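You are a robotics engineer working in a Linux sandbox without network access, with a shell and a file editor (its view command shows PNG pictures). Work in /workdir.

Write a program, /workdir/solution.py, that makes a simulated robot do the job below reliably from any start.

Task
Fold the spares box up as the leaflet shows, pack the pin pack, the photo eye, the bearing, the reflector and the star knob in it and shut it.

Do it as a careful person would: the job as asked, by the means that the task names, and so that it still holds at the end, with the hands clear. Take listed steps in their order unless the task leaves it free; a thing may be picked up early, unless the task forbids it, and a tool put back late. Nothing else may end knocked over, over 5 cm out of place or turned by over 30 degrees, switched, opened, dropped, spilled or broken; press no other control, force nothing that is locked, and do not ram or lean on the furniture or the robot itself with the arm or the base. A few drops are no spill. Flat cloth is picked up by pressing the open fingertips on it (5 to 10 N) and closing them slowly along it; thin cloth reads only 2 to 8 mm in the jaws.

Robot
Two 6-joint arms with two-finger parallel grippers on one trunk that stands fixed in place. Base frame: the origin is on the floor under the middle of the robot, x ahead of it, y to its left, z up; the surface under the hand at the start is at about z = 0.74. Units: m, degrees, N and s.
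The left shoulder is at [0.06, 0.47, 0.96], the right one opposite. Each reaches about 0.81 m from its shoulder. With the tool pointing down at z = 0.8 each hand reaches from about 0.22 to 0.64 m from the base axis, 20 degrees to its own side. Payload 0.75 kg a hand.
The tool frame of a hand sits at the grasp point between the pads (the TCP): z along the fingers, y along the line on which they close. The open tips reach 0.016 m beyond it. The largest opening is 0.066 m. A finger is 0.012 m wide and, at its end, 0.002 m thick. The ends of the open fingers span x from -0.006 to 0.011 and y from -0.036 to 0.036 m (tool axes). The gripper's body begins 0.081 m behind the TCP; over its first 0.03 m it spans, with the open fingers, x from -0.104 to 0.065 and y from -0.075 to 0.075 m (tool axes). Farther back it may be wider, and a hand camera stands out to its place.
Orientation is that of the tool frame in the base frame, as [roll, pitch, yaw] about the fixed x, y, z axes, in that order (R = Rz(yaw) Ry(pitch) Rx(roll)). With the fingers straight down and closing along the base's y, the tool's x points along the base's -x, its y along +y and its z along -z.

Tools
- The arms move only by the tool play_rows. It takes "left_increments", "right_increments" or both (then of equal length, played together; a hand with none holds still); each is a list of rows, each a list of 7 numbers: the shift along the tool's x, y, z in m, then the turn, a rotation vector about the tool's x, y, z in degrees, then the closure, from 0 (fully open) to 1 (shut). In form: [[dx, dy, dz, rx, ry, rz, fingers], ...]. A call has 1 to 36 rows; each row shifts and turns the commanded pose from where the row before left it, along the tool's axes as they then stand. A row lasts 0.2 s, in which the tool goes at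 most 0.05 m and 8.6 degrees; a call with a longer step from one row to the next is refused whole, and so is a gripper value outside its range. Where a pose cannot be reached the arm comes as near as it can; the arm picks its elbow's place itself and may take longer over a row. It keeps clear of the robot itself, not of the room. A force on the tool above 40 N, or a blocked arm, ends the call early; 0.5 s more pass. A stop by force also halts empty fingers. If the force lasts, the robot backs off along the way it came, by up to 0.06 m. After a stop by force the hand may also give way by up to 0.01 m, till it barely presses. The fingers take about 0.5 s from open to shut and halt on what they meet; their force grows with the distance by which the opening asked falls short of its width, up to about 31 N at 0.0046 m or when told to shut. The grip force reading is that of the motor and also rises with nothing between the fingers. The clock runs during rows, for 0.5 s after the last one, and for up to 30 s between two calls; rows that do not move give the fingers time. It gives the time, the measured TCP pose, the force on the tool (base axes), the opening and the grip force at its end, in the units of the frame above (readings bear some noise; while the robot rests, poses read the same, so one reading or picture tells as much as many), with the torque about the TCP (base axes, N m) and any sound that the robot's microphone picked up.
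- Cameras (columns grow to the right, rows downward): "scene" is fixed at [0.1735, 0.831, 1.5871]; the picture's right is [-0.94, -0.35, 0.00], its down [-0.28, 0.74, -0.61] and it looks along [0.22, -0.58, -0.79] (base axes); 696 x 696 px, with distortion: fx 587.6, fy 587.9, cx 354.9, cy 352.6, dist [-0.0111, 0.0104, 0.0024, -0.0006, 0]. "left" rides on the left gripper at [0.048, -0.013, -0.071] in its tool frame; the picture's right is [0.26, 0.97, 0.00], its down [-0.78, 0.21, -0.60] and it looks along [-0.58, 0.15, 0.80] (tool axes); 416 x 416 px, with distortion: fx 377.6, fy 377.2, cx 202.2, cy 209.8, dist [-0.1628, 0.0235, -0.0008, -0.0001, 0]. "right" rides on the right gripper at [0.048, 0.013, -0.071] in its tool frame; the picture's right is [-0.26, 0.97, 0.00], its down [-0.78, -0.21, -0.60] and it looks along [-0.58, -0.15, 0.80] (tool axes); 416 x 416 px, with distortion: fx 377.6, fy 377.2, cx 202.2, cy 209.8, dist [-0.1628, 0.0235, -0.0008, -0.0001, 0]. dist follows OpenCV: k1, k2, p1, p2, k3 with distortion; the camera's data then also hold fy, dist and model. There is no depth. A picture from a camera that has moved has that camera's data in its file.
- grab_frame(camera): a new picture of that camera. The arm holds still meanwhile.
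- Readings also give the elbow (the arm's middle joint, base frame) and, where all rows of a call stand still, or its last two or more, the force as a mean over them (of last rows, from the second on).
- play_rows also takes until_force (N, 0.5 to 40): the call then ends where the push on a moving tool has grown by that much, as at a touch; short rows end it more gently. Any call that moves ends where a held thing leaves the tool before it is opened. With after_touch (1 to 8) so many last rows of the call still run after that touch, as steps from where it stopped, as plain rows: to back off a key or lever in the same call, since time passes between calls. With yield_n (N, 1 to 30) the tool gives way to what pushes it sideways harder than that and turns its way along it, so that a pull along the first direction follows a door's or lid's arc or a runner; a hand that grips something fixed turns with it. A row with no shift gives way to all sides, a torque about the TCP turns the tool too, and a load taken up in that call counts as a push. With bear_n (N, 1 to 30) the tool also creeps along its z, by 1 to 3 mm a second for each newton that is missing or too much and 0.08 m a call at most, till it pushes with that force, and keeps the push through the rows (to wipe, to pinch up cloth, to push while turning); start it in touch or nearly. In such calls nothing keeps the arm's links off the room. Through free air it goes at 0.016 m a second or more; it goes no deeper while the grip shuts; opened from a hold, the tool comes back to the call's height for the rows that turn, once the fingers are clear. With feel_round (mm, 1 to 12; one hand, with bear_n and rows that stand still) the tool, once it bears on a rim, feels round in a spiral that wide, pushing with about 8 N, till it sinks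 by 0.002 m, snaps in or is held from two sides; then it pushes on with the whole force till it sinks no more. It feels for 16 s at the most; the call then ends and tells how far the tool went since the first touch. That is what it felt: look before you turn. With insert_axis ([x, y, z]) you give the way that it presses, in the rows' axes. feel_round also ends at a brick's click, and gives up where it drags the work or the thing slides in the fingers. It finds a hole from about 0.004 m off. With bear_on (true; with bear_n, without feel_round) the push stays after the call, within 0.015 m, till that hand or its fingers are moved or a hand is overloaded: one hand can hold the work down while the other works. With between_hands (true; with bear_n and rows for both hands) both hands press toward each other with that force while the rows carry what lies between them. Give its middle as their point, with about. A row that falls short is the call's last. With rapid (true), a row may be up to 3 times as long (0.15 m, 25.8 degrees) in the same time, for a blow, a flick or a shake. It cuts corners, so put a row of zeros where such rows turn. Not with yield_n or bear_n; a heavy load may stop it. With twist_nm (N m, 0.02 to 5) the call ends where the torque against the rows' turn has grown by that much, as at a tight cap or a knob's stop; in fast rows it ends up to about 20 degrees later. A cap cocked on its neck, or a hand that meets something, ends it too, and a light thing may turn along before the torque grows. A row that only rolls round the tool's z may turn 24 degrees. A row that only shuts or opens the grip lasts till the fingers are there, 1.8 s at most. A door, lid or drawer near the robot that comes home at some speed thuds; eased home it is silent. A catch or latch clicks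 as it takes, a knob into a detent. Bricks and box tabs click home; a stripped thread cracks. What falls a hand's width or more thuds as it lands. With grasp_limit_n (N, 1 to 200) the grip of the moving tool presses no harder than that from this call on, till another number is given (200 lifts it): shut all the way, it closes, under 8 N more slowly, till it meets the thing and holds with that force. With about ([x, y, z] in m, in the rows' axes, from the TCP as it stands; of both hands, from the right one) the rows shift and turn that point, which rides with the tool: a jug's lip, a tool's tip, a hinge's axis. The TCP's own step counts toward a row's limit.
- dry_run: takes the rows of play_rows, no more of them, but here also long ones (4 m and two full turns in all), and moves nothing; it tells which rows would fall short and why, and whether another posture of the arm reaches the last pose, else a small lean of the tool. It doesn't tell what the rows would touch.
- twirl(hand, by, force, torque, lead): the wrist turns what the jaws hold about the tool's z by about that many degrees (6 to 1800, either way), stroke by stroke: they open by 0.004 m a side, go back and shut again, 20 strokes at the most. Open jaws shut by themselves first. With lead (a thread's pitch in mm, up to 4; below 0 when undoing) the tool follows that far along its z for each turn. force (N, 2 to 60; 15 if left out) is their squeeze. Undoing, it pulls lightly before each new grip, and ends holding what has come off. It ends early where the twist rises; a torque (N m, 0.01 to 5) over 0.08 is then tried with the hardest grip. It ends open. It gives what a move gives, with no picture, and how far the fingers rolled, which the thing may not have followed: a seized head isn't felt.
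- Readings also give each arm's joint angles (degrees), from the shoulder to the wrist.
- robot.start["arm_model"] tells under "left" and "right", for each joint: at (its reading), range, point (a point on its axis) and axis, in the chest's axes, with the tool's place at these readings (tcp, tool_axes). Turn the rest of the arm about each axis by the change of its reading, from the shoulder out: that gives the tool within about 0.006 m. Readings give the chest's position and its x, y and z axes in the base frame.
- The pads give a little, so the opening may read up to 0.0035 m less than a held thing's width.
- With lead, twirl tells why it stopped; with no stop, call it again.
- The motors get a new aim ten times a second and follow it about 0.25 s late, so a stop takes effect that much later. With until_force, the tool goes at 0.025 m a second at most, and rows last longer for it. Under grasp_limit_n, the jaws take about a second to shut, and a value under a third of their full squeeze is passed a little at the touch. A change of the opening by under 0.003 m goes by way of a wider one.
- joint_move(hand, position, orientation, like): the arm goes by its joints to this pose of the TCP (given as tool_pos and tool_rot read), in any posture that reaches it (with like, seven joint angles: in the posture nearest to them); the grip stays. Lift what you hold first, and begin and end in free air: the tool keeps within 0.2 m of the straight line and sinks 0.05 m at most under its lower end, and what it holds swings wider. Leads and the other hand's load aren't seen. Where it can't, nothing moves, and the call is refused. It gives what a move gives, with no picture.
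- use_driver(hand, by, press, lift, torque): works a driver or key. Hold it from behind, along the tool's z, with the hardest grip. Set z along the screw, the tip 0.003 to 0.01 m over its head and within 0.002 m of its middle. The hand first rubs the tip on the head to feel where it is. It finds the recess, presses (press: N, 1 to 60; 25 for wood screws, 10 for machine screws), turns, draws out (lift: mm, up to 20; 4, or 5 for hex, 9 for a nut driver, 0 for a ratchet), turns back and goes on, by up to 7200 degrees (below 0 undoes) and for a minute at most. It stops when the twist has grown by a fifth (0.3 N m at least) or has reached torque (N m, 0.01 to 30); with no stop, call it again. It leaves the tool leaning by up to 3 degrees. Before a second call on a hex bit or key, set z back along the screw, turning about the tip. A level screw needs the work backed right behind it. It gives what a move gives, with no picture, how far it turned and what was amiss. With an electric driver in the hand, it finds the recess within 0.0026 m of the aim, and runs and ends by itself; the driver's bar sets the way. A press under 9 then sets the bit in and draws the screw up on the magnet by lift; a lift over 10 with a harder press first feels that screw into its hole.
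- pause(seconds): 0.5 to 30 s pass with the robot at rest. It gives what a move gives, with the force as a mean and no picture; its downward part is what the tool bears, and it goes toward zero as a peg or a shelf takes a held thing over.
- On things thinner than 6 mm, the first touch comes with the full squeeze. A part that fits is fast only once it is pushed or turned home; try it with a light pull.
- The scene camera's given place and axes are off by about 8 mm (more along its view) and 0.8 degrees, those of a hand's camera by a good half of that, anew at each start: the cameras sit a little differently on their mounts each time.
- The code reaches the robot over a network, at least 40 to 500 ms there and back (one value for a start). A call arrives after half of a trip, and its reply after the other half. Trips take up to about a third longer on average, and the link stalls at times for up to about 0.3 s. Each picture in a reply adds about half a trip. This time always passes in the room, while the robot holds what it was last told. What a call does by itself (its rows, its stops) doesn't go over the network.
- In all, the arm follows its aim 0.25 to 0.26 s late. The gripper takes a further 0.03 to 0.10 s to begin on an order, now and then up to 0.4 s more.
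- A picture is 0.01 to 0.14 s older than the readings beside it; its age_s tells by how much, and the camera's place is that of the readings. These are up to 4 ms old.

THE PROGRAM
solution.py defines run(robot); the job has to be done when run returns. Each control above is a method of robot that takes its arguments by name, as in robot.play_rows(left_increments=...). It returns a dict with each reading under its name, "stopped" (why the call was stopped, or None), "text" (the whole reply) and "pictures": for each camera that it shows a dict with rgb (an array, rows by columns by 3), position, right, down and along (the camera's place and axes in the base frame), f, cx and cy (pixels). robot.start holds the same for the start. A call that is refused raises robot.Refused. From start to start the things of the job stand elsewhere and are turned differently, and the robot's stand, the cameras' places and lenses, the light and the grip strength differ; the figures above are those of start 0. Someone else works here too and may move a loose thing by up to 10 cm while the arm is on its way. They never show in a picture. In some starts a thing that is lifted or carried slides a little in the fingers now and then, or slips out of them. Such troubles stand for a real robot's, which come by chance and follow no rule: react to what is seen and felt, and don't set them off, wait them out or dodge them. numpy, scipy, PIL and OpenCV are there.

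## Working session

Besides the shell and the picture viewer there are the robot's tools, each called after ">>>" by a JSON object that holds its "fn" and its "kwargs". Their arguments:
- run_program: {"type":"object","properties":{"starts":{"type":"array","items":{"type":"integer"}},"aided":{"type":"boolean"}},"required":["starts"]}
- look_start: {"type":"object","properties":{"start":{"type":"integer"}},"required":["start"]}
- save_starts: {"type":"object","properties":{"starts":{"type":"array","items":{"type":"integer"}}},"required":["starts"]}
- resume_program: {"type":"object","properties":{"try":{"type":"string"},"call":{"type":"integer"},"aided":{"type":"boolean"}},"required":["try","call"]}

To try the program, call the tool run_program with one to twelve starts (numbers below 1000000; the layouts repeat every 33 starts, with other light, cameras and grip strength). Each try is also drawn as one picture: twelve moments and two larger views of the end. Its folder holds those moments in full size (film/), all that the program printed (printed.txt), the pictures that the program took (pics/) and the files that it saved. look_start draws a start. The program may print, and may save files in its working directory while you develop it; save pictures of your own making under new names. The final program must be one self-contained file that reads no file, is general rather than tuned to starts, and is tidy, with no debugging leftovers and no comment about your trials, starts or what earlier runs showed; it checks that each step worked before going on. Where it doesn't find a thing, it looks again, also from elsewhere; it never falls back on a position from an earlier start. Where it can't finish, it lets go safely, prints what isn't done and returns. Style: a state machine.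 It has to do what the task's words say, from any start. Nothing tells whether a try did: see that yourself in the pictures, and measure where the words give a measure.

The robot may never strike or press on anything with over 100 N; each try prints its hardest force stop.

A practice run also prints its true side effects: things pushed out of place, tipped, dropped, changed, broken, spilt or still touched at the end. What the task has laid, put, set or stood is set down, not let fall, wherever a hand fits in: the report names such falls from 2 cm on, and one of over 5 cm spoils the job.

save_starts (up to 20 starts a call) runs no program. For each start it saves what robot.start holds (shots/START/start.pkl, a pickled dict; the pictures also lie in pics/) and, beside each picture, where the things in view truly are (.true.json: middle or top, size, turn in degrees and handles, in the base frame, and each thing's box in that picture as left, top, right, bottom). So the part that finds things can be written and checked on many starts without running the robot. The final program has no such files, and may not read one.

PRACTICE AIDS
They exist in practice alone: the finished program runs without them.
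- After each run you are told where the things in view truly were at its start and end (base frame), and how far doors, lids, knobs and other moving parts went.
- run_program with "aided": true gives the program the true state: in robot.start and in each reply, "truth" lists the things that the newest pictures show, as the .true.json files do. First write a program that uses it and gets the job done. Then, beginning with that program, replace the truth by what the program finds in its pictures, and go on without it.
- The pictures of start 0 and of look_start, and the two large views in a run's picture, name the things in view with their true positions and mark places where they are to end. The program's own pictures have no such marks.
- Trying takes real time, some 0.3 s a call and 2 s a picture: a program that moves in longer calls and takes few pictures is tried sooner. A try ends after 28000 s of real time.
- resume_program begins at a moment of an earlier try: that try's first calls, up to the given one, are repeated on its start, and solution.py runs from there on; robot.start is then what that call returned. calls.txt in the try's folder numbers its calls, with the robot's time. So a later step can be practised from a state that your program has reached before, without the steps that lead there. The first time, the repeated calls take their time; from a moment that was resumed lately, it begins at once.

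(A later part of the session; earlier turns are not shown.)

```bash
cd /workdir; cat lib/l_job.py
```

```text
# ---------------------------------------------------------------- the job, as a state machine

MOST_TROUBLES = 24
READY_TO_PACK = {**dict.fromkeys(CREASES, 90), 'back': 43, 'lid': 2, 'flap': 45}


class Job(Folder):
    """Each state looks at what is still to do, does one step of it, checks that step and names the next state."""

    # What each state is for, and how often it may come up.
    STATES = {
        'survey': ('finding the box and the parts', 4),
        'calibrate': ('matching the hands to the cameras', 6),
        'make_room': ('moving the parts out of the way', 20),
        'fold_sides': ('folding up the sides', 45),
        'clear_stand': ('making room for the folded box', 12),
        'fold_front_ears': ('folding in the front ears', 20),
        'lift_front': ('lifting the front wall', 18),
        'roll_front': ('rolling the front wall in', 9),
        'fold_back_ears': ('folding in the back ears', 12),
        'crease_lid': ('creasing the wings and the flap', 50),
        'raise_back': ('raising the back wall', 10),
        'pack': ('packing the parts', 28),
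        'shut': ('shutting the lid', 6),
    }

    def __init__(self, robot):
        super().__init__(robot)
        self.state, self.visits, self.troubles, self.shaken = 'survey', Counter(), 0, False
        self.calibrated, self.origin = set(), None

    def run(self):
        while self.state:
            self.visits[self.state] += not self.shaken
            if self.visits[self.state] > self.STATES[self.state][1] or self.troubles > MOST_TROUBLES:
                return self.give_up()
            self.step()
        print('The box is folded, packed and shut.')

    def step(self):
        try:
            if self.shaken:
                self.recover()
            else:
                self.state, self.stuck = getattr(self, self.state)(), 0
        except (Trouble, self.robot.Refused) as trouble:
            print(f'Trouble while {self.STATES[self.state][0]}: {trouble}')
            self.troubles, self.stuck, self.shaken = self.troubles + 1, self.stuck + 1, True

    def clear_hands(self):
        """Puts back what is held, lets go of the box and goes to rest."""
        for hand in ('right', 'left'):
            arm = self.arm[hand]
            if arm.load and arm.opening > arm.load.width - 10:
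                place, p, R = self.origin
                self.travel(hand, p + 25 * Z, R)
                self.set_down(hand, place, p, R)
            self.lose_load(hand)
            self.withdraw(hand)
        self.rest('right', 'left')

    def recover(self):
        self.clear_hands()
        if self.box_found:
            self.take_stock()
        self.shaken = False

    def give_up(self):
        states = list(self.STATES)
        print('Not done: ' + ', '.join(self.STATES[state][0] for state in states[states.index(self.state):]) + '.')
        for _ in range(3):
            try:
                return self.clear_hands()
            except (Trouble, self.robot.Refused) as trouble:
                print(f'Trouble while letting go: {trouble}')

    def take_stock(self):
        """With the arms at rest: finds the box and the parts anew, and the table's edges while the blank is untouched."""
        view, before = self.picture('scene'), self.box
        self.find_box(view)
        if not self.visits['make_room']:
            self.table = Table(view)
        for part in self.parts:
            if part.packed:
                part.p, part.yaw = self.box.at(*before.local(part.p)), part.yaw + self.box.yaw - before.yaw
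        self.find_parts(view)

    # ---- where the box is worked on

    def stand(self, fold=None):
        """The box squared up before the robot, where both arms reach it and its wings lie on the table."""
        x = max(self.table.near + 134, 388)
        return Box(vec(x, 2 - 0.85 * (x - 388), 0), np.eye(3), {**self.box.fold, **(fold or {})})

    def sweep_of(self, *boxes):
        """The outline of the table that the box covers on its way through these places."""
        return hull_of(np.concatenate([np.r_[box_cloud(box), [box.at(0, -195 if box.fold['front'] < 60 else -100)]] for box in boxes]))

    def shift_one(self, parts, *boxes):
        """Moves one of the parts out of the box's way to its stand through these places, if need be from hand to hand.

        Tells whether there was a way.
        """
        way, later = self.sweep_of(self.box, *boxes, self.stand({'side-': 85, 'side+': 85})), self.stand(READY_TO_PACK)
        return any(self.shift(part, way, later, 'right', 'right') or self.shift(part, way, later, 'left', 'left')
                   or all(grip.hand == 'left' for grip in self.grips(part))
                   and self.shift(part, self.sweep_of(self.box), self.box, 'left', 'right') for part in parts)

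    def must_shift(self, parts, *boxes):
        """If the parts stay out of reach time and again, the box gives way to them first."""
        if self.stuck > 2 and max(self.box.fold['side-'], self.box.fold['side+']) > 60 and not self.grips(parts[0]):
            self.back_off(parts[0])
        if not self.shift_one(parts, *boxes):
            raise Trouble(f'there is no way to move the {parts[0].name}')

    def clear_way(self, *boxes):
        """Moves one part that lies in the box's way through these places, if any does; tells whether one did."""
        self.hunt_parts()
        way = self.sweep_of(self.box, *boxes)
        in_the_way = [part for part in self.parts if not part.packed and outside(way, part.points()).min() < 14]
        if in_the_way:
            self.must_shift(in_the_way, *boxes)
        return bool(in_the_way)

    def bring(self, goal):
        for hand in HANDS:
            self.let_go(hand)
        if self.clear_way(goal):
            return
        if max(self.box.fold['side-'], self.box.fold['side+']) > 60:
            self.carry(goal)
        else:
            self.drag(goal.p)

    def in_place(self, nearer=34):
        """Tells whether the box is at its stand, or at most so much nearer; if not, takes a step to bring it there."""
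        x, y, _ = self.box.p - self.stand().p
        if -nearer < x < 20 and abs(y) < 25 and abs(self.box.yaw) < 6:
            return True
        self.bring(self.stand())
        return False

    # ---- the states

    def survey(self):
        self.rest(*HANDS)
        self.take_stock()
        return 'calibrate'

    def calibrate(self):
        """Each hand camera sees the blank from three postures, which tells how far that arm's readings are off."""
        hand = next(hand for hand in HANDS if hand not in self.calibrated)
        self.rest(OTHER[hand])
        target = min((self.box.at(0, y) for y in (-70, 200)), key=lambda p: p[1] if hand == 'right' else 0)
        options, used = self.viewpoints(hand, target, (230, 300, 380, 460, 540)), []
        for _ in range(min(5, len(options))):
            choice = max(options, key=lambda o: -o[0] / 4 + (min(np.linalg.norm(o[2] - wrist) for wrist in used) if used
                                                            else -abs(o[2][0]) - abs(o[2][2])))
            options = [option for option in options if option is not choice]
            self.travel(hand, *choice[1], WIDEST)
            if self.sight_box(hand):
                used.append(choice[2])
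            if len(used) == 3:
                break
        else:
            raise Trouble(f'the {hand} camera does not see the box well')
        self.calibrated.add(hand)
        if len(self.calibrated) < len(HANDS):
            return 'calibrate'
        self.rest(hand)
        self.take_stock()
        return 'make_room'

    def make_room(self):
        """Working the sides draws the blank to and fro, so it needs some room."""
        shifted = [Box(self.box.at(x, 0), self.box.R) for x in (-30, 20)]
        return 'make_room' if self.clear_way(*shifted) else 'fold_sides'

    def fold_sides(self):
        """The nearer side comes first, as working the farther one draws the blank towards the table's edge."""
        least = 85 if self.visits['fold_sides'] < 24 else 80
        sides = sorted((name for name in ('side-', 'side+') if self.box.fold[name] < least), key=lambda name: self.box.on(name, *PANELS[name][1])[0])
        if not sides:
            return 'clear_stand'
        for name in sorted(sides, key=lambda name: name not in self.lifted and self.box.fold[name] < 30):
            margin, crease = self.plan_crease('left', name, self.box)
            if margin > (0 if crease.fold else 2):
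                self.work(crease)
                return 'fold_sides'
        turning = max(self.box.fold['side-'], self.box.fold['side+']) > 60
        places = [Box(vec(max(self.table.near + 150, 388), y, 0), np.eye(3) if turning else self.box.R, self.box.fold)
                  for y in sorted(range(20, 381, 60), key=lambda y: abs(y - self.box.p[1]))]
        self.bring(max(places, key=lambda box: min(8, max(self.plan_crease('left', name, box)[0] for name in sides))))
        return 'fold_sides'

    def clear_stand(self):
        """Parts that the folded box would hem in are moved while the hands can still get at them."""
        self.hunt_parts()
        later = self.stand(READY_TO_PACK)
        hemmed = [part for part in self.parts if all(grip.merit < 3 for grip in self.grips(part, later))]
        if self.visits['clear_stand'] < 9 and self.stuck < 2 and self.shift_one(hemmed):
            return 'clear_stand'
        return 'fold_front_ears'

    def fold_front_ears(self):
        """They are left short of square, so that they spring against the front wall and stay clear of the inner wall."""
        ears = [name for name in ('front ear-', 'front ear+') if self.box.fold[name] < 72]
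        if not ears:
            self.let_go('left')
            return 'lift_front'
        if self.in_place():
            self.hold('left', 70, 35, 20)
            margin, pitches = self.plan_ear(ears[0])
            if margin > 0:
                self.turn_ear(ears[0], pitches, 1.5 if self.box.fold[ears[0]] < 55 else 5)
            else:
                self.bring(self.stand())
        return 'fold_front_ears'

    def lift_front(self):
        """The inner wall is lifted a little, so that a finger can get under it."""
        if 'inner' in self.lifted or sum(self.box.fold[name] for name in ROLLED_IN) > 9:
            return 'roll_front'
        if self.in_place():
            self.work(self.plan_crease('right', 'inner', self.box)[1])
        return 'lift_front'

    def roll_front(self):
        """The wall is locked once both tabs have clicked, or once it has stood several pressings."""
        standing = self.box.fold['front'] > 75
        if standing and (self.clicks >= 2 or self.visits['roll_front'] > 5):
            self.let_go('left')
            return 'fold_back_ears'
        if self.in_place():
            self.hold('left', 5, 43, 21)
            if standing:
                self.straddle_front()
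            else:
                self.roll()
            self.press_home()
        return 'roll_front'

    def fold_back_ears(self):
        ears = [name for name in ('back ear-', 'back ear+') if self.box.fold[name] < 88]
        if not ears:
            self.let_go('right')
            return 'crease_lid'
        if self.in_place(9):
            self.hold('right', -8, 30, 18)
            self.sweep(ears[0])
        return 'fold_back_ears'

    def crease_lid(self):
        """The wings are bent well past square to clear the sides; the flap stays springy, as its spring holds the lid shut."""
        names = [name for name, least in (('wing-', 90), ('wing+', 90), ('flap', 38)) if self.box.fold[name] < least]
        if not names:
            return 'raise_back'
        margin, crease = self.plan_crease('left', names[0], self.box)
        if margin > 0:
            self.work(crease, 105 if names[0] == 'flap' else 135)
        else:
            self.bring(self.stand())
        return 'crease_lid'

    def raise_back(self):
        fold = self.box.fold
        if fold['back'] > 32:
            self.let_go('right')
            return 'pack'
        if self.in_place():
            self.hold('right', -8, 30, 18)
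            if fold['back'] + 0.77 * fold['lid'] < 8:
                self.lift_lid()
            else:
                self.push_up()
        return 'raise_back'

    def astray(self, part):
        """Tells whether a part is still to be packed, or lies so far off its berth that it is in the way."""
        if not part.packed:
            return True
        x, y, _ = self.box.local(part.points()).T
        return bool(np.abs(x).max() > 73 or y.min() < -64 or y.max() > 68 or abs(self.box.local(part.p)[0] - part.berth[0]) > 8)

    def pack(self):
        self.hunt_parts()
        parts = list(filter(self.astray, self.parts))
        if not parts:
            return 'shut'
        if self.in_place():
            for part in parts:
                if plan := self.packing_plan(part):
                    self.stow(part, *plan)
                    break
            else:
                self.must_shift(parts)
        return 'pack'

    def shut(self):
        if self.box.fold['lid'] < 86 and self.in_place():
            self.lean_lid()
            self.tuck()
            self.rest('left')
        self.wait(8)
        self.look('right', 'scene', shift=6, enough=0.4)
        if self.box.fold['lid'] + self.box.fold['back'] < 175:
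            return 'shut'
        self.rest(*HANDS)
        return None


def run(robot):
    Job(robot).run()
```

```bash
cd /workdir; cat lib/j_handle.py
```

```text
# ---------------------------------------------------------------- moving parts and the box about

def peering(p, R):
    """The pose from which the hand camera has a gripping place in full view."""
    return p - 62 * R[:, 2] + 33 * R[:, 0], R


def grip_pose(part, place, yaw, pitch, roll=0):
    """The pose in which a part that lies at a place is held: pitched along the part, and rolled across it."""
    level = part.level + 5 * abs(sin(pitch)) + part.width / 2 * abs(sin(roll))
    return place + level * Z, rot(roll * heading(yaw)) @ tool(yaw, pitch, yaw)


def awkwardness(part, pitch):
    """How much margin it is worth to hold a part at the handiest pitch instead of this one."""
    return abs(pitch - 12) / (8 if part.period else 3)


Grip = namedtuple('Grip', 'merit hand yaw pitch roll')


class Handler(Bench):
    """Takes and sets down the parts, and carries the box."""

    # ---- parts

    @property
    def leeway(self):
        """How much tighter than usual a grip may be after repeated trouble."""
        return 3 * min(self.stuck, 3)

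    def grips(self, part, box=None):
        """The ways to grip a part where it lies beside the box, the best first."""
        cloud, found = self.obstacles(box=box, without=part), []
        rolls = [roll for roll in (0, -12, 12, -20, 20) if part.level + part.width * abs(sin(roll)) < part.height - 3]
        for hand in HANDS:
            outwards = bearing(part.p - SHOULDER[hand])
            yaws = part.yaw + vec(0, 180) if part.period else outwards + vec(0, -30, 30, -60, 60, -90, 90)
            for yaw, pitch, roll in product(yaws, (15, 5, 24, 33, 40, -15, -30), rolls if part.period else [0]):
                p, R = grip_pose(part, part.p, yaw, pitch, roll)
                margin = self.ease(hand, [(p, R), (p + 40 * Z, R), peering(p, R)], cloud, part.width + 24)
                if margin > 1 - self.leeway:
                    found.append(Grip(margin - awkwardness(part, pitch) - abs(roll) / 2 - abs(wrap(yaw - outwards)) / 60, hand, yaw, pitch, roll))
        return sorted(found, reverse=True)

    def take(self, part, grip):
        """Looks at a part from close by and lifts it. Tells whether it did; if the part lies otherwise, the grip needs planning anew."""
        hand, arm, expected, turned = grip.hand, self.arm[grip.hand], part.p, part.yaw
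        self.rest(OTHER[hand])
        self.travel(hand, *peering(*grip_pose(part, part.p, *grip[2:])), WIDEST)
        if not part.spot(self.picture(hand), 45):
            self.seek(part, hand)
            return False
        turned = wrap(part.yaw - turned, 180) if part.period else 0
        p, R = grip_pose(part, part.p, grip.yaw + turned, grip.pitch, grip.roll)
        if (np.linalg.norm(part.p - expected) > 25 or abs(turned) > 20
                or min(room(hand, p + up * Z, R) for up in (0, 34)) < 0.5 or stoop(hand, p, R) < -1 - self.leeway):
            return False
        self.move(**{hand: [to(p + 34 * Z, R, min(WIDEST, part.width + (10 if part.packed else 24)))]}, stride=20, free=True)
        self.move(**{hand: [to(p + 6 * Z, R), to(p), to()]}, stride=9)
        if arm.pose[0][2] > p[2] + 6:
            raise Trouble(f'the fingers came down on the {part.name}')
        self.move(**{hand: [to(gap=0), to(), to(), to()]}, grip=20)
        if self.stuck > 1 and abs(arm.opening + 1 - part.height) < 3:
            part.width = part.height
        if not -4 < arm.opening - part.width < 5:
            raise Trouble(f'the {part.name} is not rightly in the fingers')
        arm.load, part.packed = part, False
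        self.origin, part.p = (part.p, p, R), None
        self.move(**{hand: [to(p + 22 * Z)]}, stride=8, free=True)
        if arm.opening < part.width - 7:
            raise Trouble(f'the {part.name} has slipped')
        return True

    def set_down(self, hand, place, p, R):
        """From just above a place: lowers the held part onto it, lets go and lifts the hand."""
        arm = self.arm[hand]
        part = arm.load
        if arm.opening < part.width - 10:
            raise Trouble(f'the {part.name} has slipped')
        self.move(**{hand: [to(p + 12 * Z, R)]}, stride=10, free=True)
        self.move(**{hand: [to(p - 1.5 * Z), to()]}, stride=3)
        if arm.pose[0][2] > p[2] + 15 and place is not self.origin[0]:
            raise Trouble(f'the {part.name} has come down on something')
        arm.load, part.p, part.yaw = None, place, bearing(-R[:, 0])
        arm.gap = arm.opening
        self.move(**{hand: [to(gap=arm.opening + 9), to(), to(), to(p + 30 * Z)]}, stride=10)
        self.move(**{hand: [to(*raised(hand, p, R, 75))]}, free=True)

    def lose_load(self, hand):
        """A part that has slipped from the fingers is first looked for under them."""
        arm = self.arm[hand]
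        if arm.load:
            arm.load.p, arm.load = arm.pose[0] * (1, 1, 0), None

    def free_spots(self, part, hand, keep_out):
        """Places on the table for a part, lying along the line from the shoulder, the handiest first."""
        spots = Raster((self.table.near + 30, self.table.right + 30), (720, 620), 14).points.reshape(-1, 3)
        reach = np.linalg.norm((spots - SHOULDER[hand])[:, :2], axis=1)
        cost = np.maximum(reach - 480, 0) + 0.3 * np.linalg.norm(spots - part.p, axis=1)
        usable = (reach < 710) & (outside(keep_out, spots) > 36)
        others = self.obstacles(without=part)
        others = others[others[:, 2] < 60, :2]
        for spacing in (34, 24):
            for spot in spots[usable][cost[usable].argsort()]:
                yaw = bearing(spot - SHOULDER[hand])
                points = part.points(spot, yaw)
                if (self.table.margin(points).min() > 18 and outside(keep_out, points).min() > spacing - 6
                        and np.linalg.norm(others[:, None] - points[:, :2], axis=2).min() > spacing):
                    yield spot, yaw

    def shift(self, part, keep_out, later, giver, taker):
        """The giver moves a part outside an outline, to where the taker can get it beside the later box; tells whether there was a way."""
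        cloud, walls, wanted = self.obstacles(without=part), box_cloud(later), max(1, 6 - self.leeway)
        grips = sorted({grip.pitch: grip for grip in reversed(self.grips(part)) if grip.hand == giver}.values(), reverse=True)
        for spot, outwards in self.free_spots(part, taker, keep_out) if grips else ():
            again = ((grip_pose(part, spot, outwards, pitch), awkwardness(part, pitch)) for pitch in (15, 24, 33))
            if all(self.ease(taker, [pose, peering(*pose)], np.r_[cloud, walls], part.width + 24) < wanted + max(0, awkward - 2)
                   for pose, awkward in again):
                continue
            for change, grip, lying in product((0, -12, 12), grips, (outwards, outwards + 180)):
                p, R = grip_pose(part, spot, lying, grip.pitch + change)
                if grip.merit > grips[0].merit - 6 and self.ease(giver, [(p, R), (p + 40 * Z, R)], cloud, part.width + 12) > wanted:
                    if self.take(part, grip):
                        self.travel(giver, p + 25 * Z, R, height=part.level + 36)
                        self.set_down(giver, spot, p, R)
                    return True
        return False

    def berth(self, part, lying, pitch):
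        """A part's place in the box, and the pose that holds it there."""
        place = self.box.at(*part.berth, CARD)
        return place, *grip_pose(part, place, self.box.yaw + lying, pitch)

    def packing_plan(self, part):
        """The best grip with which a part can be put into its berth, with the hand's heading and pitch there."""
        cloud, plans, margins = self.obstacles(without=part), [], {}
        for hand, lying, pitch in product(HANDS, (90, -90), (15, 5, 21, -10)):
            _, p, R = self.berth(part, lying, pitch)
            margin = min(self.ease(hand, [(p, R)], cloud[cloud[:, 2] > 55], part.width + 5),
                         self.ease(hand, [(p + 65 * Z, R)], cloud, part.width, part))
            if margin > 0:
                margins[hand, lying, pitch] = margin - abs(wrap(lying - bearing(p - SHOULDER[hand]))) / 30
        for grip, ((hand, lying, pitch), margin) in product(self.grips(part), margins.items()):
            if hand == grip.hand and abs(pitch - grip.pitch) <= 12 and abs(grip.roll) <= 12:
                plans.append((grip.merit + margin - abs(pitch - grip.pitch) / 4, grip, lying, pitch))
        return max(plans)[1:] if plans else None

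    def stow(self, part, grip, lying, pitch):
        """Puts a part into its berth, and looks whether it lies there."""
        hand = grip.hand
        if not self.take(part, grip):
            return
        _, p, R = self.berth(part, lying, pitch)
        self.travel(hand, p + 60 * Z, R, height=p[2] + 60)
        self.look(hand, 'scene', shift=4)
        place, p, R = self.berth(part, lying, pitch)
        self.move(**{hand: [to(p + 52 * Z, R)]}, free=True)
        self.set_down(hand, place, p, R)
        part.packed = True
        self.travel(hand, *peering(part.p + 45 * Z, R), WIDEST)
        view = self.look(hand, shift=4)
        if not part.spot(view, 35):
            self.seek(part, hand)

    # ---- the box

    def courses(self, goal, cloud):
        """Runs of boxes from where the box stands to a goal that keep it clear of things and of the robot, the plainest first."""
        def spare(b):
            x = (b.p + points @ b.R.T)[:, 0]
            return vec(outside(outline, b.local(low)).min(), x[points[:, 2] > 12].min() - PLATFORM_EDGE, (x.min() - 80) / 2)
        box = self.box
        points, low = box.local(box_cloud(box)), cloud[cloud[:, 2] < 60]
        start, end = (np.r_[b.at(0, 60)[:2], b.yaw] for b in (box, goal))
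        outline, found = hull_of(points), []
        wanted = np.minimum(15, spare(box) - 2)
        turns = [turn for turn in wrap(goal.yaw - box.yaw) + vec(0, -360, 360) if abs(turn) < 250]
        for via, turn in product([None, *product((370, 410, 330, 450), (200, 280, 360, 440, 120))], turns):
            end[2] = start[2] + turn
            keys = [start, end] if via is None else [start, np.r_[via, start[2]], np.r_[via, end[2]], end]
            stands = np.concatenate([np.linspace(a, b, int(max(np.linalg.norm((b - a)[:2]) / 30, abs(b - a)[2] / 8)) + 2)[1:]
                                     for a, b in zip(keys, keys[1:])])
            boxes = [Box(vec(x, y, 0) - rot(yaw * Z) @ vec(0, 60, 0), rot(yaw * Z), box.fold) for x, y, yaw in stands]
            found.append((min(0, *((spare(b) - wanted).min() for b in boxes)), boxes))
        return sorted(found, key=lambda f: -f[0])

    def carry(self, goal):
        """Pinches a side that stands up and carries the box by it."""
        cloud, plans = self.obstacles(box=False), []
        holds = [(sign, mark, hand, yaw, pitch) for hand in HANDS for pitch in (0, -15, 15, -30) for yaw in (-90, 90)
                 for sign, mark in ((-1, '-'), (1, '+')) if self.box.fold['side' + mark] > 60]

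        def pinch(box, sign, mark, hand, yaw, pitch):
            fold = box.fold['side' + mark]
            fold += np.clip(91 - fold, 0, 6)
            return (box.at(sign * (86.5 + 22 * cos(fold)), 45, CARD / 2 + 22 * sin(fold)),
                    box.R @ tool(yaw, sign * (fold - 90), 0) @ rot(pitch * Y))
        for (lack, boxes), hold in product(self.courses(goal, cloud), holds):
            plans.append((lack + self.ease(hold[2], [pinch(b, *hold) for b in [self.box] + boxes], cloud, 30), boxes, hold))
            if plans[-1][0] > 7:
                break
        margin, boxes, hold = max(plans, key=lambda plan: plan[0])
        if margin < -10:
            raise Trouble('there is no way to carry the box')
        hand = hold[2]
        self.rest(OTHER[hand])
        p, R = pinch(self.box, *hold)
        self.travel(hand, p - 55 * R[:, 2], R, WIDEST)
        self.look(hand, shift=4)
        p, R = pinch(self.box, *hold)
        self.move(**{hand: [to(p - 35 * R[:, 2], R, 30), to(p)]}, stride=10, free=True)
        self.move(**{hand: [to(gap=0), to(), to()]}, grip=200)
        if not 0.7 < self.arm[hand].opening < 6:
            raise Trouble('the side of the box is not in the fingers')
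        path = [pinch(b, *hold) for b in [self.box] + boxes]
        self.move(**{hand: [to(p + 4 * Z, R) for p, R in path] + [to(*path[-1])]}, stride=16, turn=4.5, holding=True)
        self.belief.expect_box(goal.p, goal.yaw)
        p, R = path[-1]
        self.move(**{hand: [to(gap=30), to(), to(), to(p - 55 * R[:, 2])]}, stride=15, free=True)
        self.look(hand, 'scene', shift=8)

    def back_off(self, part):
        """Carries the box a little way, to where it leaves the hands most room at a part."""
        cloud = self.obstacles(box=False)
        places = [Box(self.box.p + 70 * heading(a), self.box.R, self.box.fold) for a in range(0, 360, 45)]
        places = [box for box in places if self.table.margin(box.p) > 70 and self.courses(box, cloud)[0][0] > -3]
        if places:
            self.carry(max(places, key=lambda box: max((grip.merit for grip in self.grips(part, box)), default=-99)))

    def drag(self, p):
        """Slides the flat blank under a fingertip."""
        cloud, plans = self.obstacles(box=False), []
        start = self.box.at(0, 55, CARD)
        end = start + p - self.box.p
        for hand, lean in product(HANDS, (0, 15, 30)):
            outwards = bearing(start - SHOULDER[hand])
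            R = tool(outwards, lean, outwards)
            plans.append((self.ease(hand, [(start, R), (start + 50 * Z, R), (end, R)], cloud, 0) - lean / 10, hand, lean, R))
        _, hand, _, R = max(plans, key=lambda plan: plan[0])
        self.rest(OTHER[hand])
        self.travel(hand, start + 50 * Z, R, 0)
        self.move(**{hand: [to(start), to(push=-8 * Z), to(end), to(), to(push=0)]}, stride=8)
        self.belief.expect_box(self.box.p + (self.arm[hand].pose[0] - start))
        self.move(**{hand: [to(end + 70 * Z)]}, free=True)
        self.look(hand, 'scene', shift=12)

    def hold(self, hand, y, lean, force):
        """Presses the base down with the shut fingers of one hand, which leans away to its own side."""
        if self.arm[hand].push.any():
            return
        R = tool(0, lean, 90 * MIRROR[hand])
        self.rest(OTHER[hand])
        self.travel(hand, self.box.at(0, y, 75), self.box.R @ R, WIDEST)
        self.look(hand, 'scene', shift=4)
        self.move(**{hand: [to(gap=0), to(), to(self.box.at(0, y, CARD + 5), self.box.R @ R)]}, stride=14, free=True, grip=200)
        self.move(**{hand: [to(self.box.at(0, y, CARD)), to(push=-force * Z)]}, stride=4)

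    def let_go(self, hand):
        arm = self.arm[hand]
        if arm.push.any():
            self.move(**{hand: [to(push=0), to(arm.p + 75 * Z)]}, stride=15, free=True)
```

```bash
cd /workdir; cat lib/k_folder.py
```

```text
# ---------------------------------------------------------------- the folds

PIN_FORCE = 20.0
EAR_PEAK = 164
ROLLED_IN = {'front': 89, 'top': 80, 'inner': 99}


def profile(box, tip, lean, gap, finger=1, push=None, pitch=0):
    """A waypoint in the box's middle plane: the rear (1) or front (-1) fingertip at (y, z), the tips leaning to the rear."""
    middle = np.array(tip) - finger * gap / 2 * vec(cos(lean), sin(lean))
    return to(box.at(0, *middle), box.R @ tool(0, lean, 90) @ rot(pitch * Y), gap, None if push is None else box.R @ vec(0, *push))


def on_outside(name, distance, off=0, **fold):
    """(y, z) in the box's axes of a point on the outer face of the lid or its flap, at a distance from their crease."""
    return Box(np.zeros(3), np.eye(3), fold).on(name, 0, PANELS[name][1][1] + distance, -CARD / 2 - off)[1:]


class Folder(Handler):
    """The strokes that fold the box."""

    def __init__(self, robot):
        super().__init__(robot)
        self.lifted = set()

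    # ---- flaps that lie on the table

    def plan_crease(self, hand, name, box):
        """The best way to work a crease on a box standing so, with its margin."""
        cloud, plans = self.obstacles(box=False), []
        for along, pitch in product((0, -30, 30) if 'side' in name else (0,), (0,) if name == 'inner' else (0, 10, -10, 20, -20)):
            crease = Crease(box, hand, name, along, pitch, name in self.lifted)
            inside = crease.stance(42)
            poses = [crease.inner(-inside, z, -2, WIDEST) for z in (3, 75)] + [crease.inner(-35, 3, roll, 50) for roll in (14, 28, 42)]
            support = self.table.margin(crease.point(WIDEST - inside, 0)) - 3
            plans.append((min(support, self.ease(hand, poses, cloud)) - abs(pitch) / 20 - abs(along) / 60, crease))
        return max(plans, key=lambda plan: plan[0])

    def work(self, crease, peak=135):
        """Works a crease once more, and looks how far it then stays folded."""
        hand, arm = crease.hand, self.arm[crease.hand]
        p, R = crease.inner(-crease.stance(42), 75, 0, WIDEST)[:2]
        if np.linalg.norm(arm.p - p) > 40 or np.linalg.norm(rotvec(arm.R.T @ R)) > 20:
            self.rest(OTHER[hand])
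            self.travel(hand, p, R, WIDEST)
            self.look(hand, shift=4)
            crease.follow(self.box)
        flatten = peak >= 135 and crease.fold > (58 if 'side' in crease.name else 48)
        inside, roll = crease.stance(crease.length + 4 if flatten else 42), 0 if flatten else -1 if crease.fold else -1.7
        self.move(**{hand: [crease.inner(-inside, crease.length * sin(min(crease.fold, 90)) + 12, roll, WIDEST)]}, free=True)
        self.look(hand)
        crease.follow(self.box)
        self.move(**{hand: [crease.inner(-inside, 6, roll, WIDEST)]})
        self.move(**{hand: [crease.inner(-inside, CARD, roll, WIDEST), to(push=-PIN_FORCE * Z)]}, stride=4)
        pinned, fold = self.inner_finger(crease), crease.fold
        try:
            if flatten:
                self.flatten(crease, inside)
            else:
                self.doubt(crease.name, *((10, 0) if not fold else (42, 28, 56, fold, 70) if fold < 31 else
                                          (0.53 * peak, 0.42 * peak, 0.64 * peak, fold)))
                self.stroke(crease, inside, self.ground_outer_finger(crease, inside, roll), peak)
        except Stopped:
            pass
        self.belief.expect_box(self.box.p + 0.7 * (self.inner_finger(crease) - pinned) * heading(crease.heading))
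        self.unpin(crease)
        self.look(hand, 'scene', shift=9)
        if fold and self.box.fold[crease.name] < 20:
            self.lifted.discard(crease.name)

    def inner_finger(self, crease):
        arm = self.arm[crease.hand]
        p, R = arm.pose
        return (p - crease.origin) @ heading(crease.heading) - arm.opening / 2 * abs(R[:, 1] @ heading(crease.heading))

    def ground_outer_finger(self, crease, inside, roll):
        """Rolls the pinned hand till its torque tells that the outer fingertip just clears the table."""
        def tipping():
            return self.arm[crease.hand].torque @ heading(crease.heading + 90)
        while not crease.fold and tipping() > 0.1 and roll > -6:
            roll -= 0.7
            self.move(**{crease.hand: [crease.inner(-inside, CARD, roll, WIDEST)]})
        while tipping() < 0.4 and roll < 2:
            roll += 0.4
            self.move(**{crease.hand: [crease.inner(-inside, CARD, roll, WIDEST)]})
        return roll

    def stroke(self, crease, inside, roll, peak):
        """The outer finger takes the flap by its edge and lifts it as the hand rolls about the inner finger."""
        hand, fold = crease.hand, crease.fold
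        fresh = not fold
        end = roll + (42 if crease.name == 'inner' else 27) * crease.length / 63 if fresh else 42
        rolls, width, grip = np.linspace(roll, end, 9)[1:], crease.contact(inside, fold, roll)[0], 16.5 if fresh else 11
        if fold < 31:
            gap = crease.contact(inside, crease.rolling(inside, fold, roll, rolls)[-1], end)[0] - 10
            self.move(**{hand: [crease.inner(-inside, CARD, roll, width, gap), to(), to()]}, grip=grip)
            inside += np.clip(self.arm[hand].opening + 1.5 - width, -3, 3)
            path = [crease.inner(-inside, CARD, r, crease.contact(inside, f, r)[0] - 1.5, gap, crease.force(min(3, (r + 3) / 4), PIN_FORCE))
                    for f, r in zip(crease.rolling(inside, fold, roll, rolls), rolls)]
        else:
            widths = [crease.contact(inside, np.interp(r, [roll, end], [fold + 10, peak]), r)[0] for r in rolls]
            path = [crease.inner(-inside, CARD, roll, width - 2, width - 6), to(), to()]
            path += [crease.inner(-inside, CARD, r, w, w - 2, crease.force(3, PIN_FORCE)) for w, r in zip(widths, rolls)]
        self.move(**{hand: path}, turn=1.5 if fresh else 2.7, grip=grip)
        if fresh:
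            self.wait(3)
            if self.arm[hand].squeeze > 2:
                self.lifted.add(crease.name)

    def flatten(self, crease, inside):
        """Bends a flap that already stands right over towards its parent, and keeps it so for a moment.

        A side cannot go as far as a wing, as its ears then meet the walls and splay.
        """
        def way(fold, roll, push):
            return crease.inner(-inside, CARD, roll, min(WIDEST, crease.contact(inside, fold, roll)[0]), None, push)
        start, side = min(crease.fold, 95), 'side' in crease.name
        self.doubt(crease.name, *((87, 97, 76) if side else (98, 85, 110)), crease.fold)
        for ear in ('front ear', 'back ear') * side:
            self.doubt(ear + crease.name[-1], -14, -32, 0)
        path = [way(f, np.interp(f, [start, 115, 150, 172], [0, 40, 40, 15]), crease.force(np.interp(f, [start, 100, 135, 160], [0, 4, 4, 0]), PIN_FORCE))
                for f in np.linspace(start, 161 if side else 172, 15)]
        self.move(**{crease.hand: path}, turn=3, grip=25)
        self.wait(8 if side else 4)
        self.move(**{crease.hand: [way(f, r, -PIN_FORCE * Z) for f, r in ((140, 28), (110, 20), (85, 5))]})

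    def unpin(self, crease):
        """Rolls the hand upright about the inner finger as the jaws open, and lifts it."""
        arm = self.arm[crease.hand]
        u, width = self.inner_finger(crease), arm.opening
        roll = np.degrees(np.arcsin(arm.R[:, 2] @ heading(crease.heading)))
        push = -min(0.45 * PIN_FORCE, np.linalg.norm(arm.push)) * Z
        self.move(**{crease.hand: [crease.inner(u, CARD, roll, width, arm.gap, push)]})
        arm.gap = width
        path = [crease.inner(u, CARD, roll * (1 - t), width + (WIDEST - width) * t)
                for t in np.linspace(0, 1, max(3, int((WIDEST - width) / 6)))[1:]]
        self.move(**{crease.hand: path + [to(), to(push=0), crease.inner(u, 75, 0, WIDEST)]}, turn=5, free=True)

    # ---- ears and walls

    def ear_grip(self, name, pitches, fold, side=None, above=0):
        """The pose that pinches a front ear. While it turns, its side is tilted out, which lifts its tip over the grooves."""
        sign, wall = 1 if name.endswith('+') else -1, 'side' + name[-1]
        p = self.box.but({wall: side or 83, name: fold}).on(name, sign * (106.5 + above), -112)
        axes = self.box.but({wall: side or 89, name: fold}).frames()[name][0] @ np.c_[-sign * Y, Z, -sign * X]
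        return p, axes @ rot(np.interp(fold, [70, 165], pitches) * Y)

    def plan_ear(self, name):
        """The hand's pitch at the start and the end of a front ear's turn, with the margin that this leaves."""
        cloud = self.obstacles('right', box=False)

        def margin(pitches):
            poses = [self.ear_grip(name, pitches, fold) for fold in np.linspace(-10, EAR_PEAK, 12)]
            return self.ease('right', poses + [self.ear_grip(name, pitches, fold, 89, 45) for fold in (-10, 100)], cloud, 10)
        return max(((margin(pitches) - np.abs(pitches).sum() / 20, pitches) for pitches in ((0, 0), (0, 10), (10, 10), (-10, -10), (-10, 10))))

    def turn_ear(self, name, pitches, seconds):
        """Pinches a front ear, turns it right over about its crease, keeps it so for some seconds and leads it back."""
        def lying(above):
            return self.ear_grip(name, pitches, max(self.box.fold[name], -10), self.box.fold['side' + name[-1]], above)
        self.travel('right', *lying(45), WIDEST)
        self.look('right', shift=2)
        self.move(right=[to(*lying(32), 44), to(*lying(0))], stride=10, free=True)
        self.move(right=[to(gap=0), to(), to()], grip=200)
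        start = max(self.box.fold[name], -10)
        self.doubt(name, 82, 65, 97, 45, start)
        if not 0.7 < self.arm['right'].opening < 6:
            raise Trouble('the ear is not in the fingers')
        self.move(right=[to(*self.ear_grip(name, pitches, fold)) for fold in np.linspace(start, EAR_PEAK, 23)], turn=8)
        self.wait(seconds)
        self.move(right=[to(*self.ear_grip(name, pitches, fold)) for fold in np.linspace(EAR_PEAK, 100, 9)]
                  + [to(gap=30), to(), to(), to(*self.ear_grip(name, pitches, 100, 89, 45))], turn=8, stride=12, free=True)
        self.look_at_front()

    def look_at_front(self):
        self.travel('right', *self.aimed('right', self.box.at(0, -85, 30), 225, self.box.yaw + 55, 55), WIDEST)
        self.look('right', 'scene')

    def ear_sweep(self, name, fold, outer=95, off=0):
        """The waypoint with one finger on a back ear's outer face, or so far off it, and the other outside its side."""
        x, y = 89.5 - 37 * sin(fold) + (10 + off) * cos(fold), 76 + 37 * cos(fold) + (10 + off) * sin(fold)
        outer = max(outer, x)
        return to(self.box.at((1 if name.endswith('+') else -1) * (x + outer) / 2, y, 24), self.box.R @ tool(-90, 25, -90), outer - x)

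    def sweep(self, name):
        """Sweeps a back ear round with one finger while the other backs up the side, and then squeezes it against the side."""
        sign = 1 if name.endswith('+') else -1
        p, R = self.ear_sweep(name, min(self.box.fold[name], 85))[:2]
        self.travel('left', p + 55 * Z, R, WIDEST)
        self.look('left', shift=2)
        start = min(self.box.fold[name], 85)
        p, R, gap, _ = self.ear_sweep(name, start, off=7 if start > 20 else 13)
        self.move(left=[to(p + 45 * Z, R, gap), to(), to(), to(p)], stride=10, free=True, grip=200)
        if self.arm['left'].pose[0][2] > p[2] + 6:
            self.doubt(name, start, start - 20, start + 20)
            raise Trouble('the fingers came down on the ear')
        self.doubt(name, 98, 82, 112, 60, start)
        path = [self.ear_sweep(name, fold, np.interp(fold, [110, 150], [95, 91])) for fold in np.linspace(start, 150, 16)]
        self.move(left=path + [to(self.box.at(sign * 85.5, 41, 24), gap=0), to(), to()], stride=8)
        self.wait(4)
        self.move(left=[to(gap=22), to(), to()])
        overlook = self.aimed('left', self.box.at(sign * 50, 85, 25), 190, self.box.yaw - 90, 55)
        self.move(left=[to(self.arm['left'].p + 48 * Z), to(*overlook, WIDEST)], stride=15, free=True)
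        self.look('left', 'scene')

    def roll(self):
        """The right hand scoops the front wall up and rolls the inner wall over and in; it ends astride both."""
        arm = self.arm['right']
        from_flat = ((104, 1, 36), (90, 1, 36), (85, 7, 36), (80, 14, 38), (77, 25, 40), (77, 37, 40), (77, 50, 37), (77, 63, 32), (77, 76, 26), (77, 88, 20))
        from_half_way = ((104, 5, 42), (42, 16, 42), (38, 40, 42), (38, 65, 40), (38, 86, 35), (58, 86, 22))
        arc = from_flat if self.box.fold['front'] < 22 else from_half_way

        def scoop():
            return [profile(self.box, (-79 - r * cos(a), CARD / 2 + r * sin(a)), lean, 0) for r, a, lean in arc]

        def astride(y, z, lean, outer, push=(0, 0)):
            return profile(self.box, (y, z), lean, (y - outer) / cos(lean), push=push)
        self.travel('right', scoop()[0][0] + 60 * Z, scoop()[0][1], WIDEST)
        self.look('right', shift=2)
        self.move(right=[to(gap=0), to(), to(scoop()[0][0] + 10 * Z), scoop()[0]], stride=10, free=True, grip=200)
        self.doubt(tuple(ROLLED_IN), tuple(ROLLED_IN.values()), (50, 50, 47), (51, 31, 69), (50, 20, 40), (42, 5, 20), (22, 4, 15), (3, 2, 12))
        self.move(right=scoop()[1:], stride=8, turn=4, grip=200)
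        if self.arm['left'].pose[0][2] > CARD + 6:
            raise Trouble('the box tips up instead of the front wall')
        for stage in ([(-90, 60, 20, -90), (-78, 58, 20, -78, (5, 0)), (-67, 55, 20, -94, (6, -7)), (-64, 48, 15, -94, (2, -12))],
                      [(-61, 42, 10, -88, (0, -11))], [(-54, 34, 5, -88, (0, -7)), (-47, 25, 0, -87, (0, -5))],
                      [(-47, 14, 0, -85, (0, -2)), (-50, 7, 0, -83)]):
            self.move(right=[astride(*way) for way in stage], stride=4, turn=4)
            if stage[-1][1] == 42 and arm.pose[0][2] + arm.opening / 2 * sin(10) > 46:
                raise Trouble('the inner wall does not go down')
        self.move(right=[astride(-57, 6, 0, -82), astride(-62, 7, 0, -81)], stride=4)

    def straddle_front(self):
        """Sets the right hand's fingers astride the front wall that stands rolled in."""
        self.travel('right', self.box.at(0, -72, 85), self.box.R @ tool(0), WIDEST)
        self.look('right', shift=2)
        self.doubt(tuple(ROLLED_IN), tuple(ROLLED_IN.values()), (50, 50, 47))
        self.move(right=[to(self.box.at(0, -72, 60), gap=40), to(self.box.at(0, -72, 7))], stride=8)

    def press_home(self):
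        """Pinches the front and inner walls together at their foot, lifts them till the tabs pass the base, and presses these in."""
        self.move(right=[to(gap=0), to(), to()], grip=200)
        for force in (6, 12, 18):
            self.move(right=[to(self.box.at(0, -74, 8), push=force * Z), to(), to()])
            if self.arm['right'].opening < 10:
                break
        for force in (12, 22, 28, 33):
            if self.clicks < 2:
                self.move(right=[to(push=-force * Z), to(), to()])
        if self.clicks >= 2:
            self.unsure = {}
            for name, angle in ROLLED_IN.items():
                self.belief.expect_fold(name, angle, 1)
        self.move(right=[to(push=0), to(gap=40), to(), to(), to(self.box.at(0, -74, 85), gap=WIDEST)], stride=15, free=True)
        self.look_at_front()

    def lift_lid(self):
        """The left hand pinches the flap and lifts the lid by it, so that a finger can get under the lid afterwards."""
        def way(angle, out=22):
            box, flap = self.box, max(self.box.fold['flap'], 42)
            return to(box.but({'back': 0.65 * angle, 'lid': 0.35 * angle, 'flap': flap}).on('flap', 0, 272.5 + out),
                      box.R @ tool(0, 90 - angle - flap, -90))
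        self.travel('left', *way(0, 72)[:2], 44)
        self.look('left')
        self.move(left=[to(*way(0, 60)[:2], 34), way(0)], stride=10, free=True)
        self.move(left=[to(gap=0), to(), to()], grip=200)
        if not 0.7 < self.arm['left'].opening < 6:
            raise Trouble('the flap is not in the fingers')
        path = [way(a) for a in (*np.linspace(0, 55, 10), 44, 33, 22)] + [to(gap=34), to(), to(), way(22, 75), to(gap=WIDEST)]
        self.doubt(('back', 'lid'), (13, 0), (25, 0), (0, 0), (37, 2), (10, 12), (0, 15))
        self.move(left=path, stride=15, free=True)
        self.look('left', 'scene')

    def push_up(self):
        """The left hand slides under the lid and pushes the back wall upright for a moment."""
        box, start = self.box, max(20, self.box.fold['back'] + self.box.fold['lid'] - 10)
        path = [profile(box, on_outside('lid', np.interp(t, [30, 90], [120, 50]), np.interp(t, [20, 65], [22, 0]),
                                        back=0.85 * t, lid=0.15 * t), -50, 0) for t in np.linspace(start, 107, 12)]
        self.travel('left', box.at(0, 315, 50), path[0][1], 0)
        self.move(left=[to(box.at(0, 305, 10)), to(box.at(0, 255, 12))], stride=12, free=True)
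        self.doubt(('back', 'lid'), (44, 3), (56, 3), (30, 3), (15, 2), (40, 18), (25, 25))
        self.move(left=path, stride=15)
        self.wait(5)
        self.move(left=path[:1:-1] + [to(path[2][0] + box.R @ vec(0, 110, 10))], free=True)
        self.rest('left')
        self.look('scene', 'right')

    def lean_lid(self):
        """With the right hand as a stop before the box, the left one leans the lid over and stays astride its crease."""
        box = self.box

        def way(t):
            back = min(0.85 * t, 90)
            tip = on_outside('lid', np.interp(t, [40, 95], [120, 57]), np.interp(t, [20, 65], [22, 0]), back=back, lid=t - back)
            return profile(self.box, tip, -np.interp(t, [105, 140], [50, 42]), np.interp(t, [80, 110], [0, 64]), -1,
                           np.interp(t, [60, 105], [0, 6]) * vec(-sin(t), cos(t)))
        self.rest('left')
        self.travel('right', box.at(0, -105, 90), box.R @ tool(0, 40, 90), WIDEST)
        self.look('right', 'scene', shift=4)
        self.move(right=[to(gap=0), to()] + [profile(self.box, (y, 36), 40, 0) for y in (-95, -82)], stride=10, free=True, grip=200)
        self.travel('left', way(35)[0] + box.R @ vec(0, 85, 0), way(35)[1], 0)
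        self.doubt(('back', 'lid'), (90, 52), (90, 38), (90, 66), (103, 25), (75, 45), (55, 25), (45, 5))
        self.move(left=[way(t) for t in np.linspace(35, 142, 16)], stride=15)
        self.insist('left', 1.5, 12, 2)

    def tuck(self):
        """The right hand takes lid and flap between its fingers, bends the flap under and leads it in behind the front wall."""
        def astride(front, rear, push=None):
            span = np.subtract(rear, front)
            return profile(self.box, front, bearing(span), np.linalg.norm(span), -1, push, -15)

        def way(lid, flap, push=None, off=0):
            front = on_outside('flap', 27, off, back=90, lid=lid, flap=flap)
            return astride(front, on_outside('lid', np.clip(50 - front[0], 112, 136), off, back=90, lid=lid), push)

        def low(y, z, lid, push=None):
            return astride((y, z), on_outside('lid', 112, back=90, lid=lid), push)
        over = way(56, self.box.fold['flap'])
        self.move(right=[to(self.box.at(0, -125, 45)), to(self.box.at(0, -125, 175), over[1], 50), to(over[0] + 55 * Z)], free=True)
        self.look('right', 'scene', enough=0.35)
        flap = self.box.fold['flap']
        self.doubt(('back', 'lid', 'flap'), (88, 93, 86), (88, 75, 70), (85, 60, 60), (70, 50, 55), (50, 45, 55), (45, 30, 50), (85, 60, 0))
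        self.move(right=[way(56, flap, off=10)] + [way(lid, flap, (0, -2)) for lid in (56, 62, 68)], stride=8)
        self.insist('right', 1.5, 6, 1)
        self.move(left=[to(push=-1.5 * self.box.R[:, 1]), to()])
        self.move(right=[way(68, flap + t * (112 - flap), (4 * t, -3)) for t in np.linspace(0, 1, 8)], stride=5)
        self.insist('right', 2, 9, 1)
        self.move(right=[way(73, 108), low(-64.5, 55, 77.5), low(-67, 55, 80)], stride=4)
        self.move(right=[low(-78, 56, 84, (0, -4)), to(), to()], stride=4)
        self.move(right=[low(-90, 52, 91, (0, -8)), to(), to()], stride=4)
        self.wait(10)
        self.move(right=[to(push=0), to(self.arm['right'].p + 70 * Z)], stride=10, free=True)
        self.move(left=[to(push=0), to(self.arm['left'].p + self.box.R @ vec(0, 50, 50))], stride=10, free=True)
```

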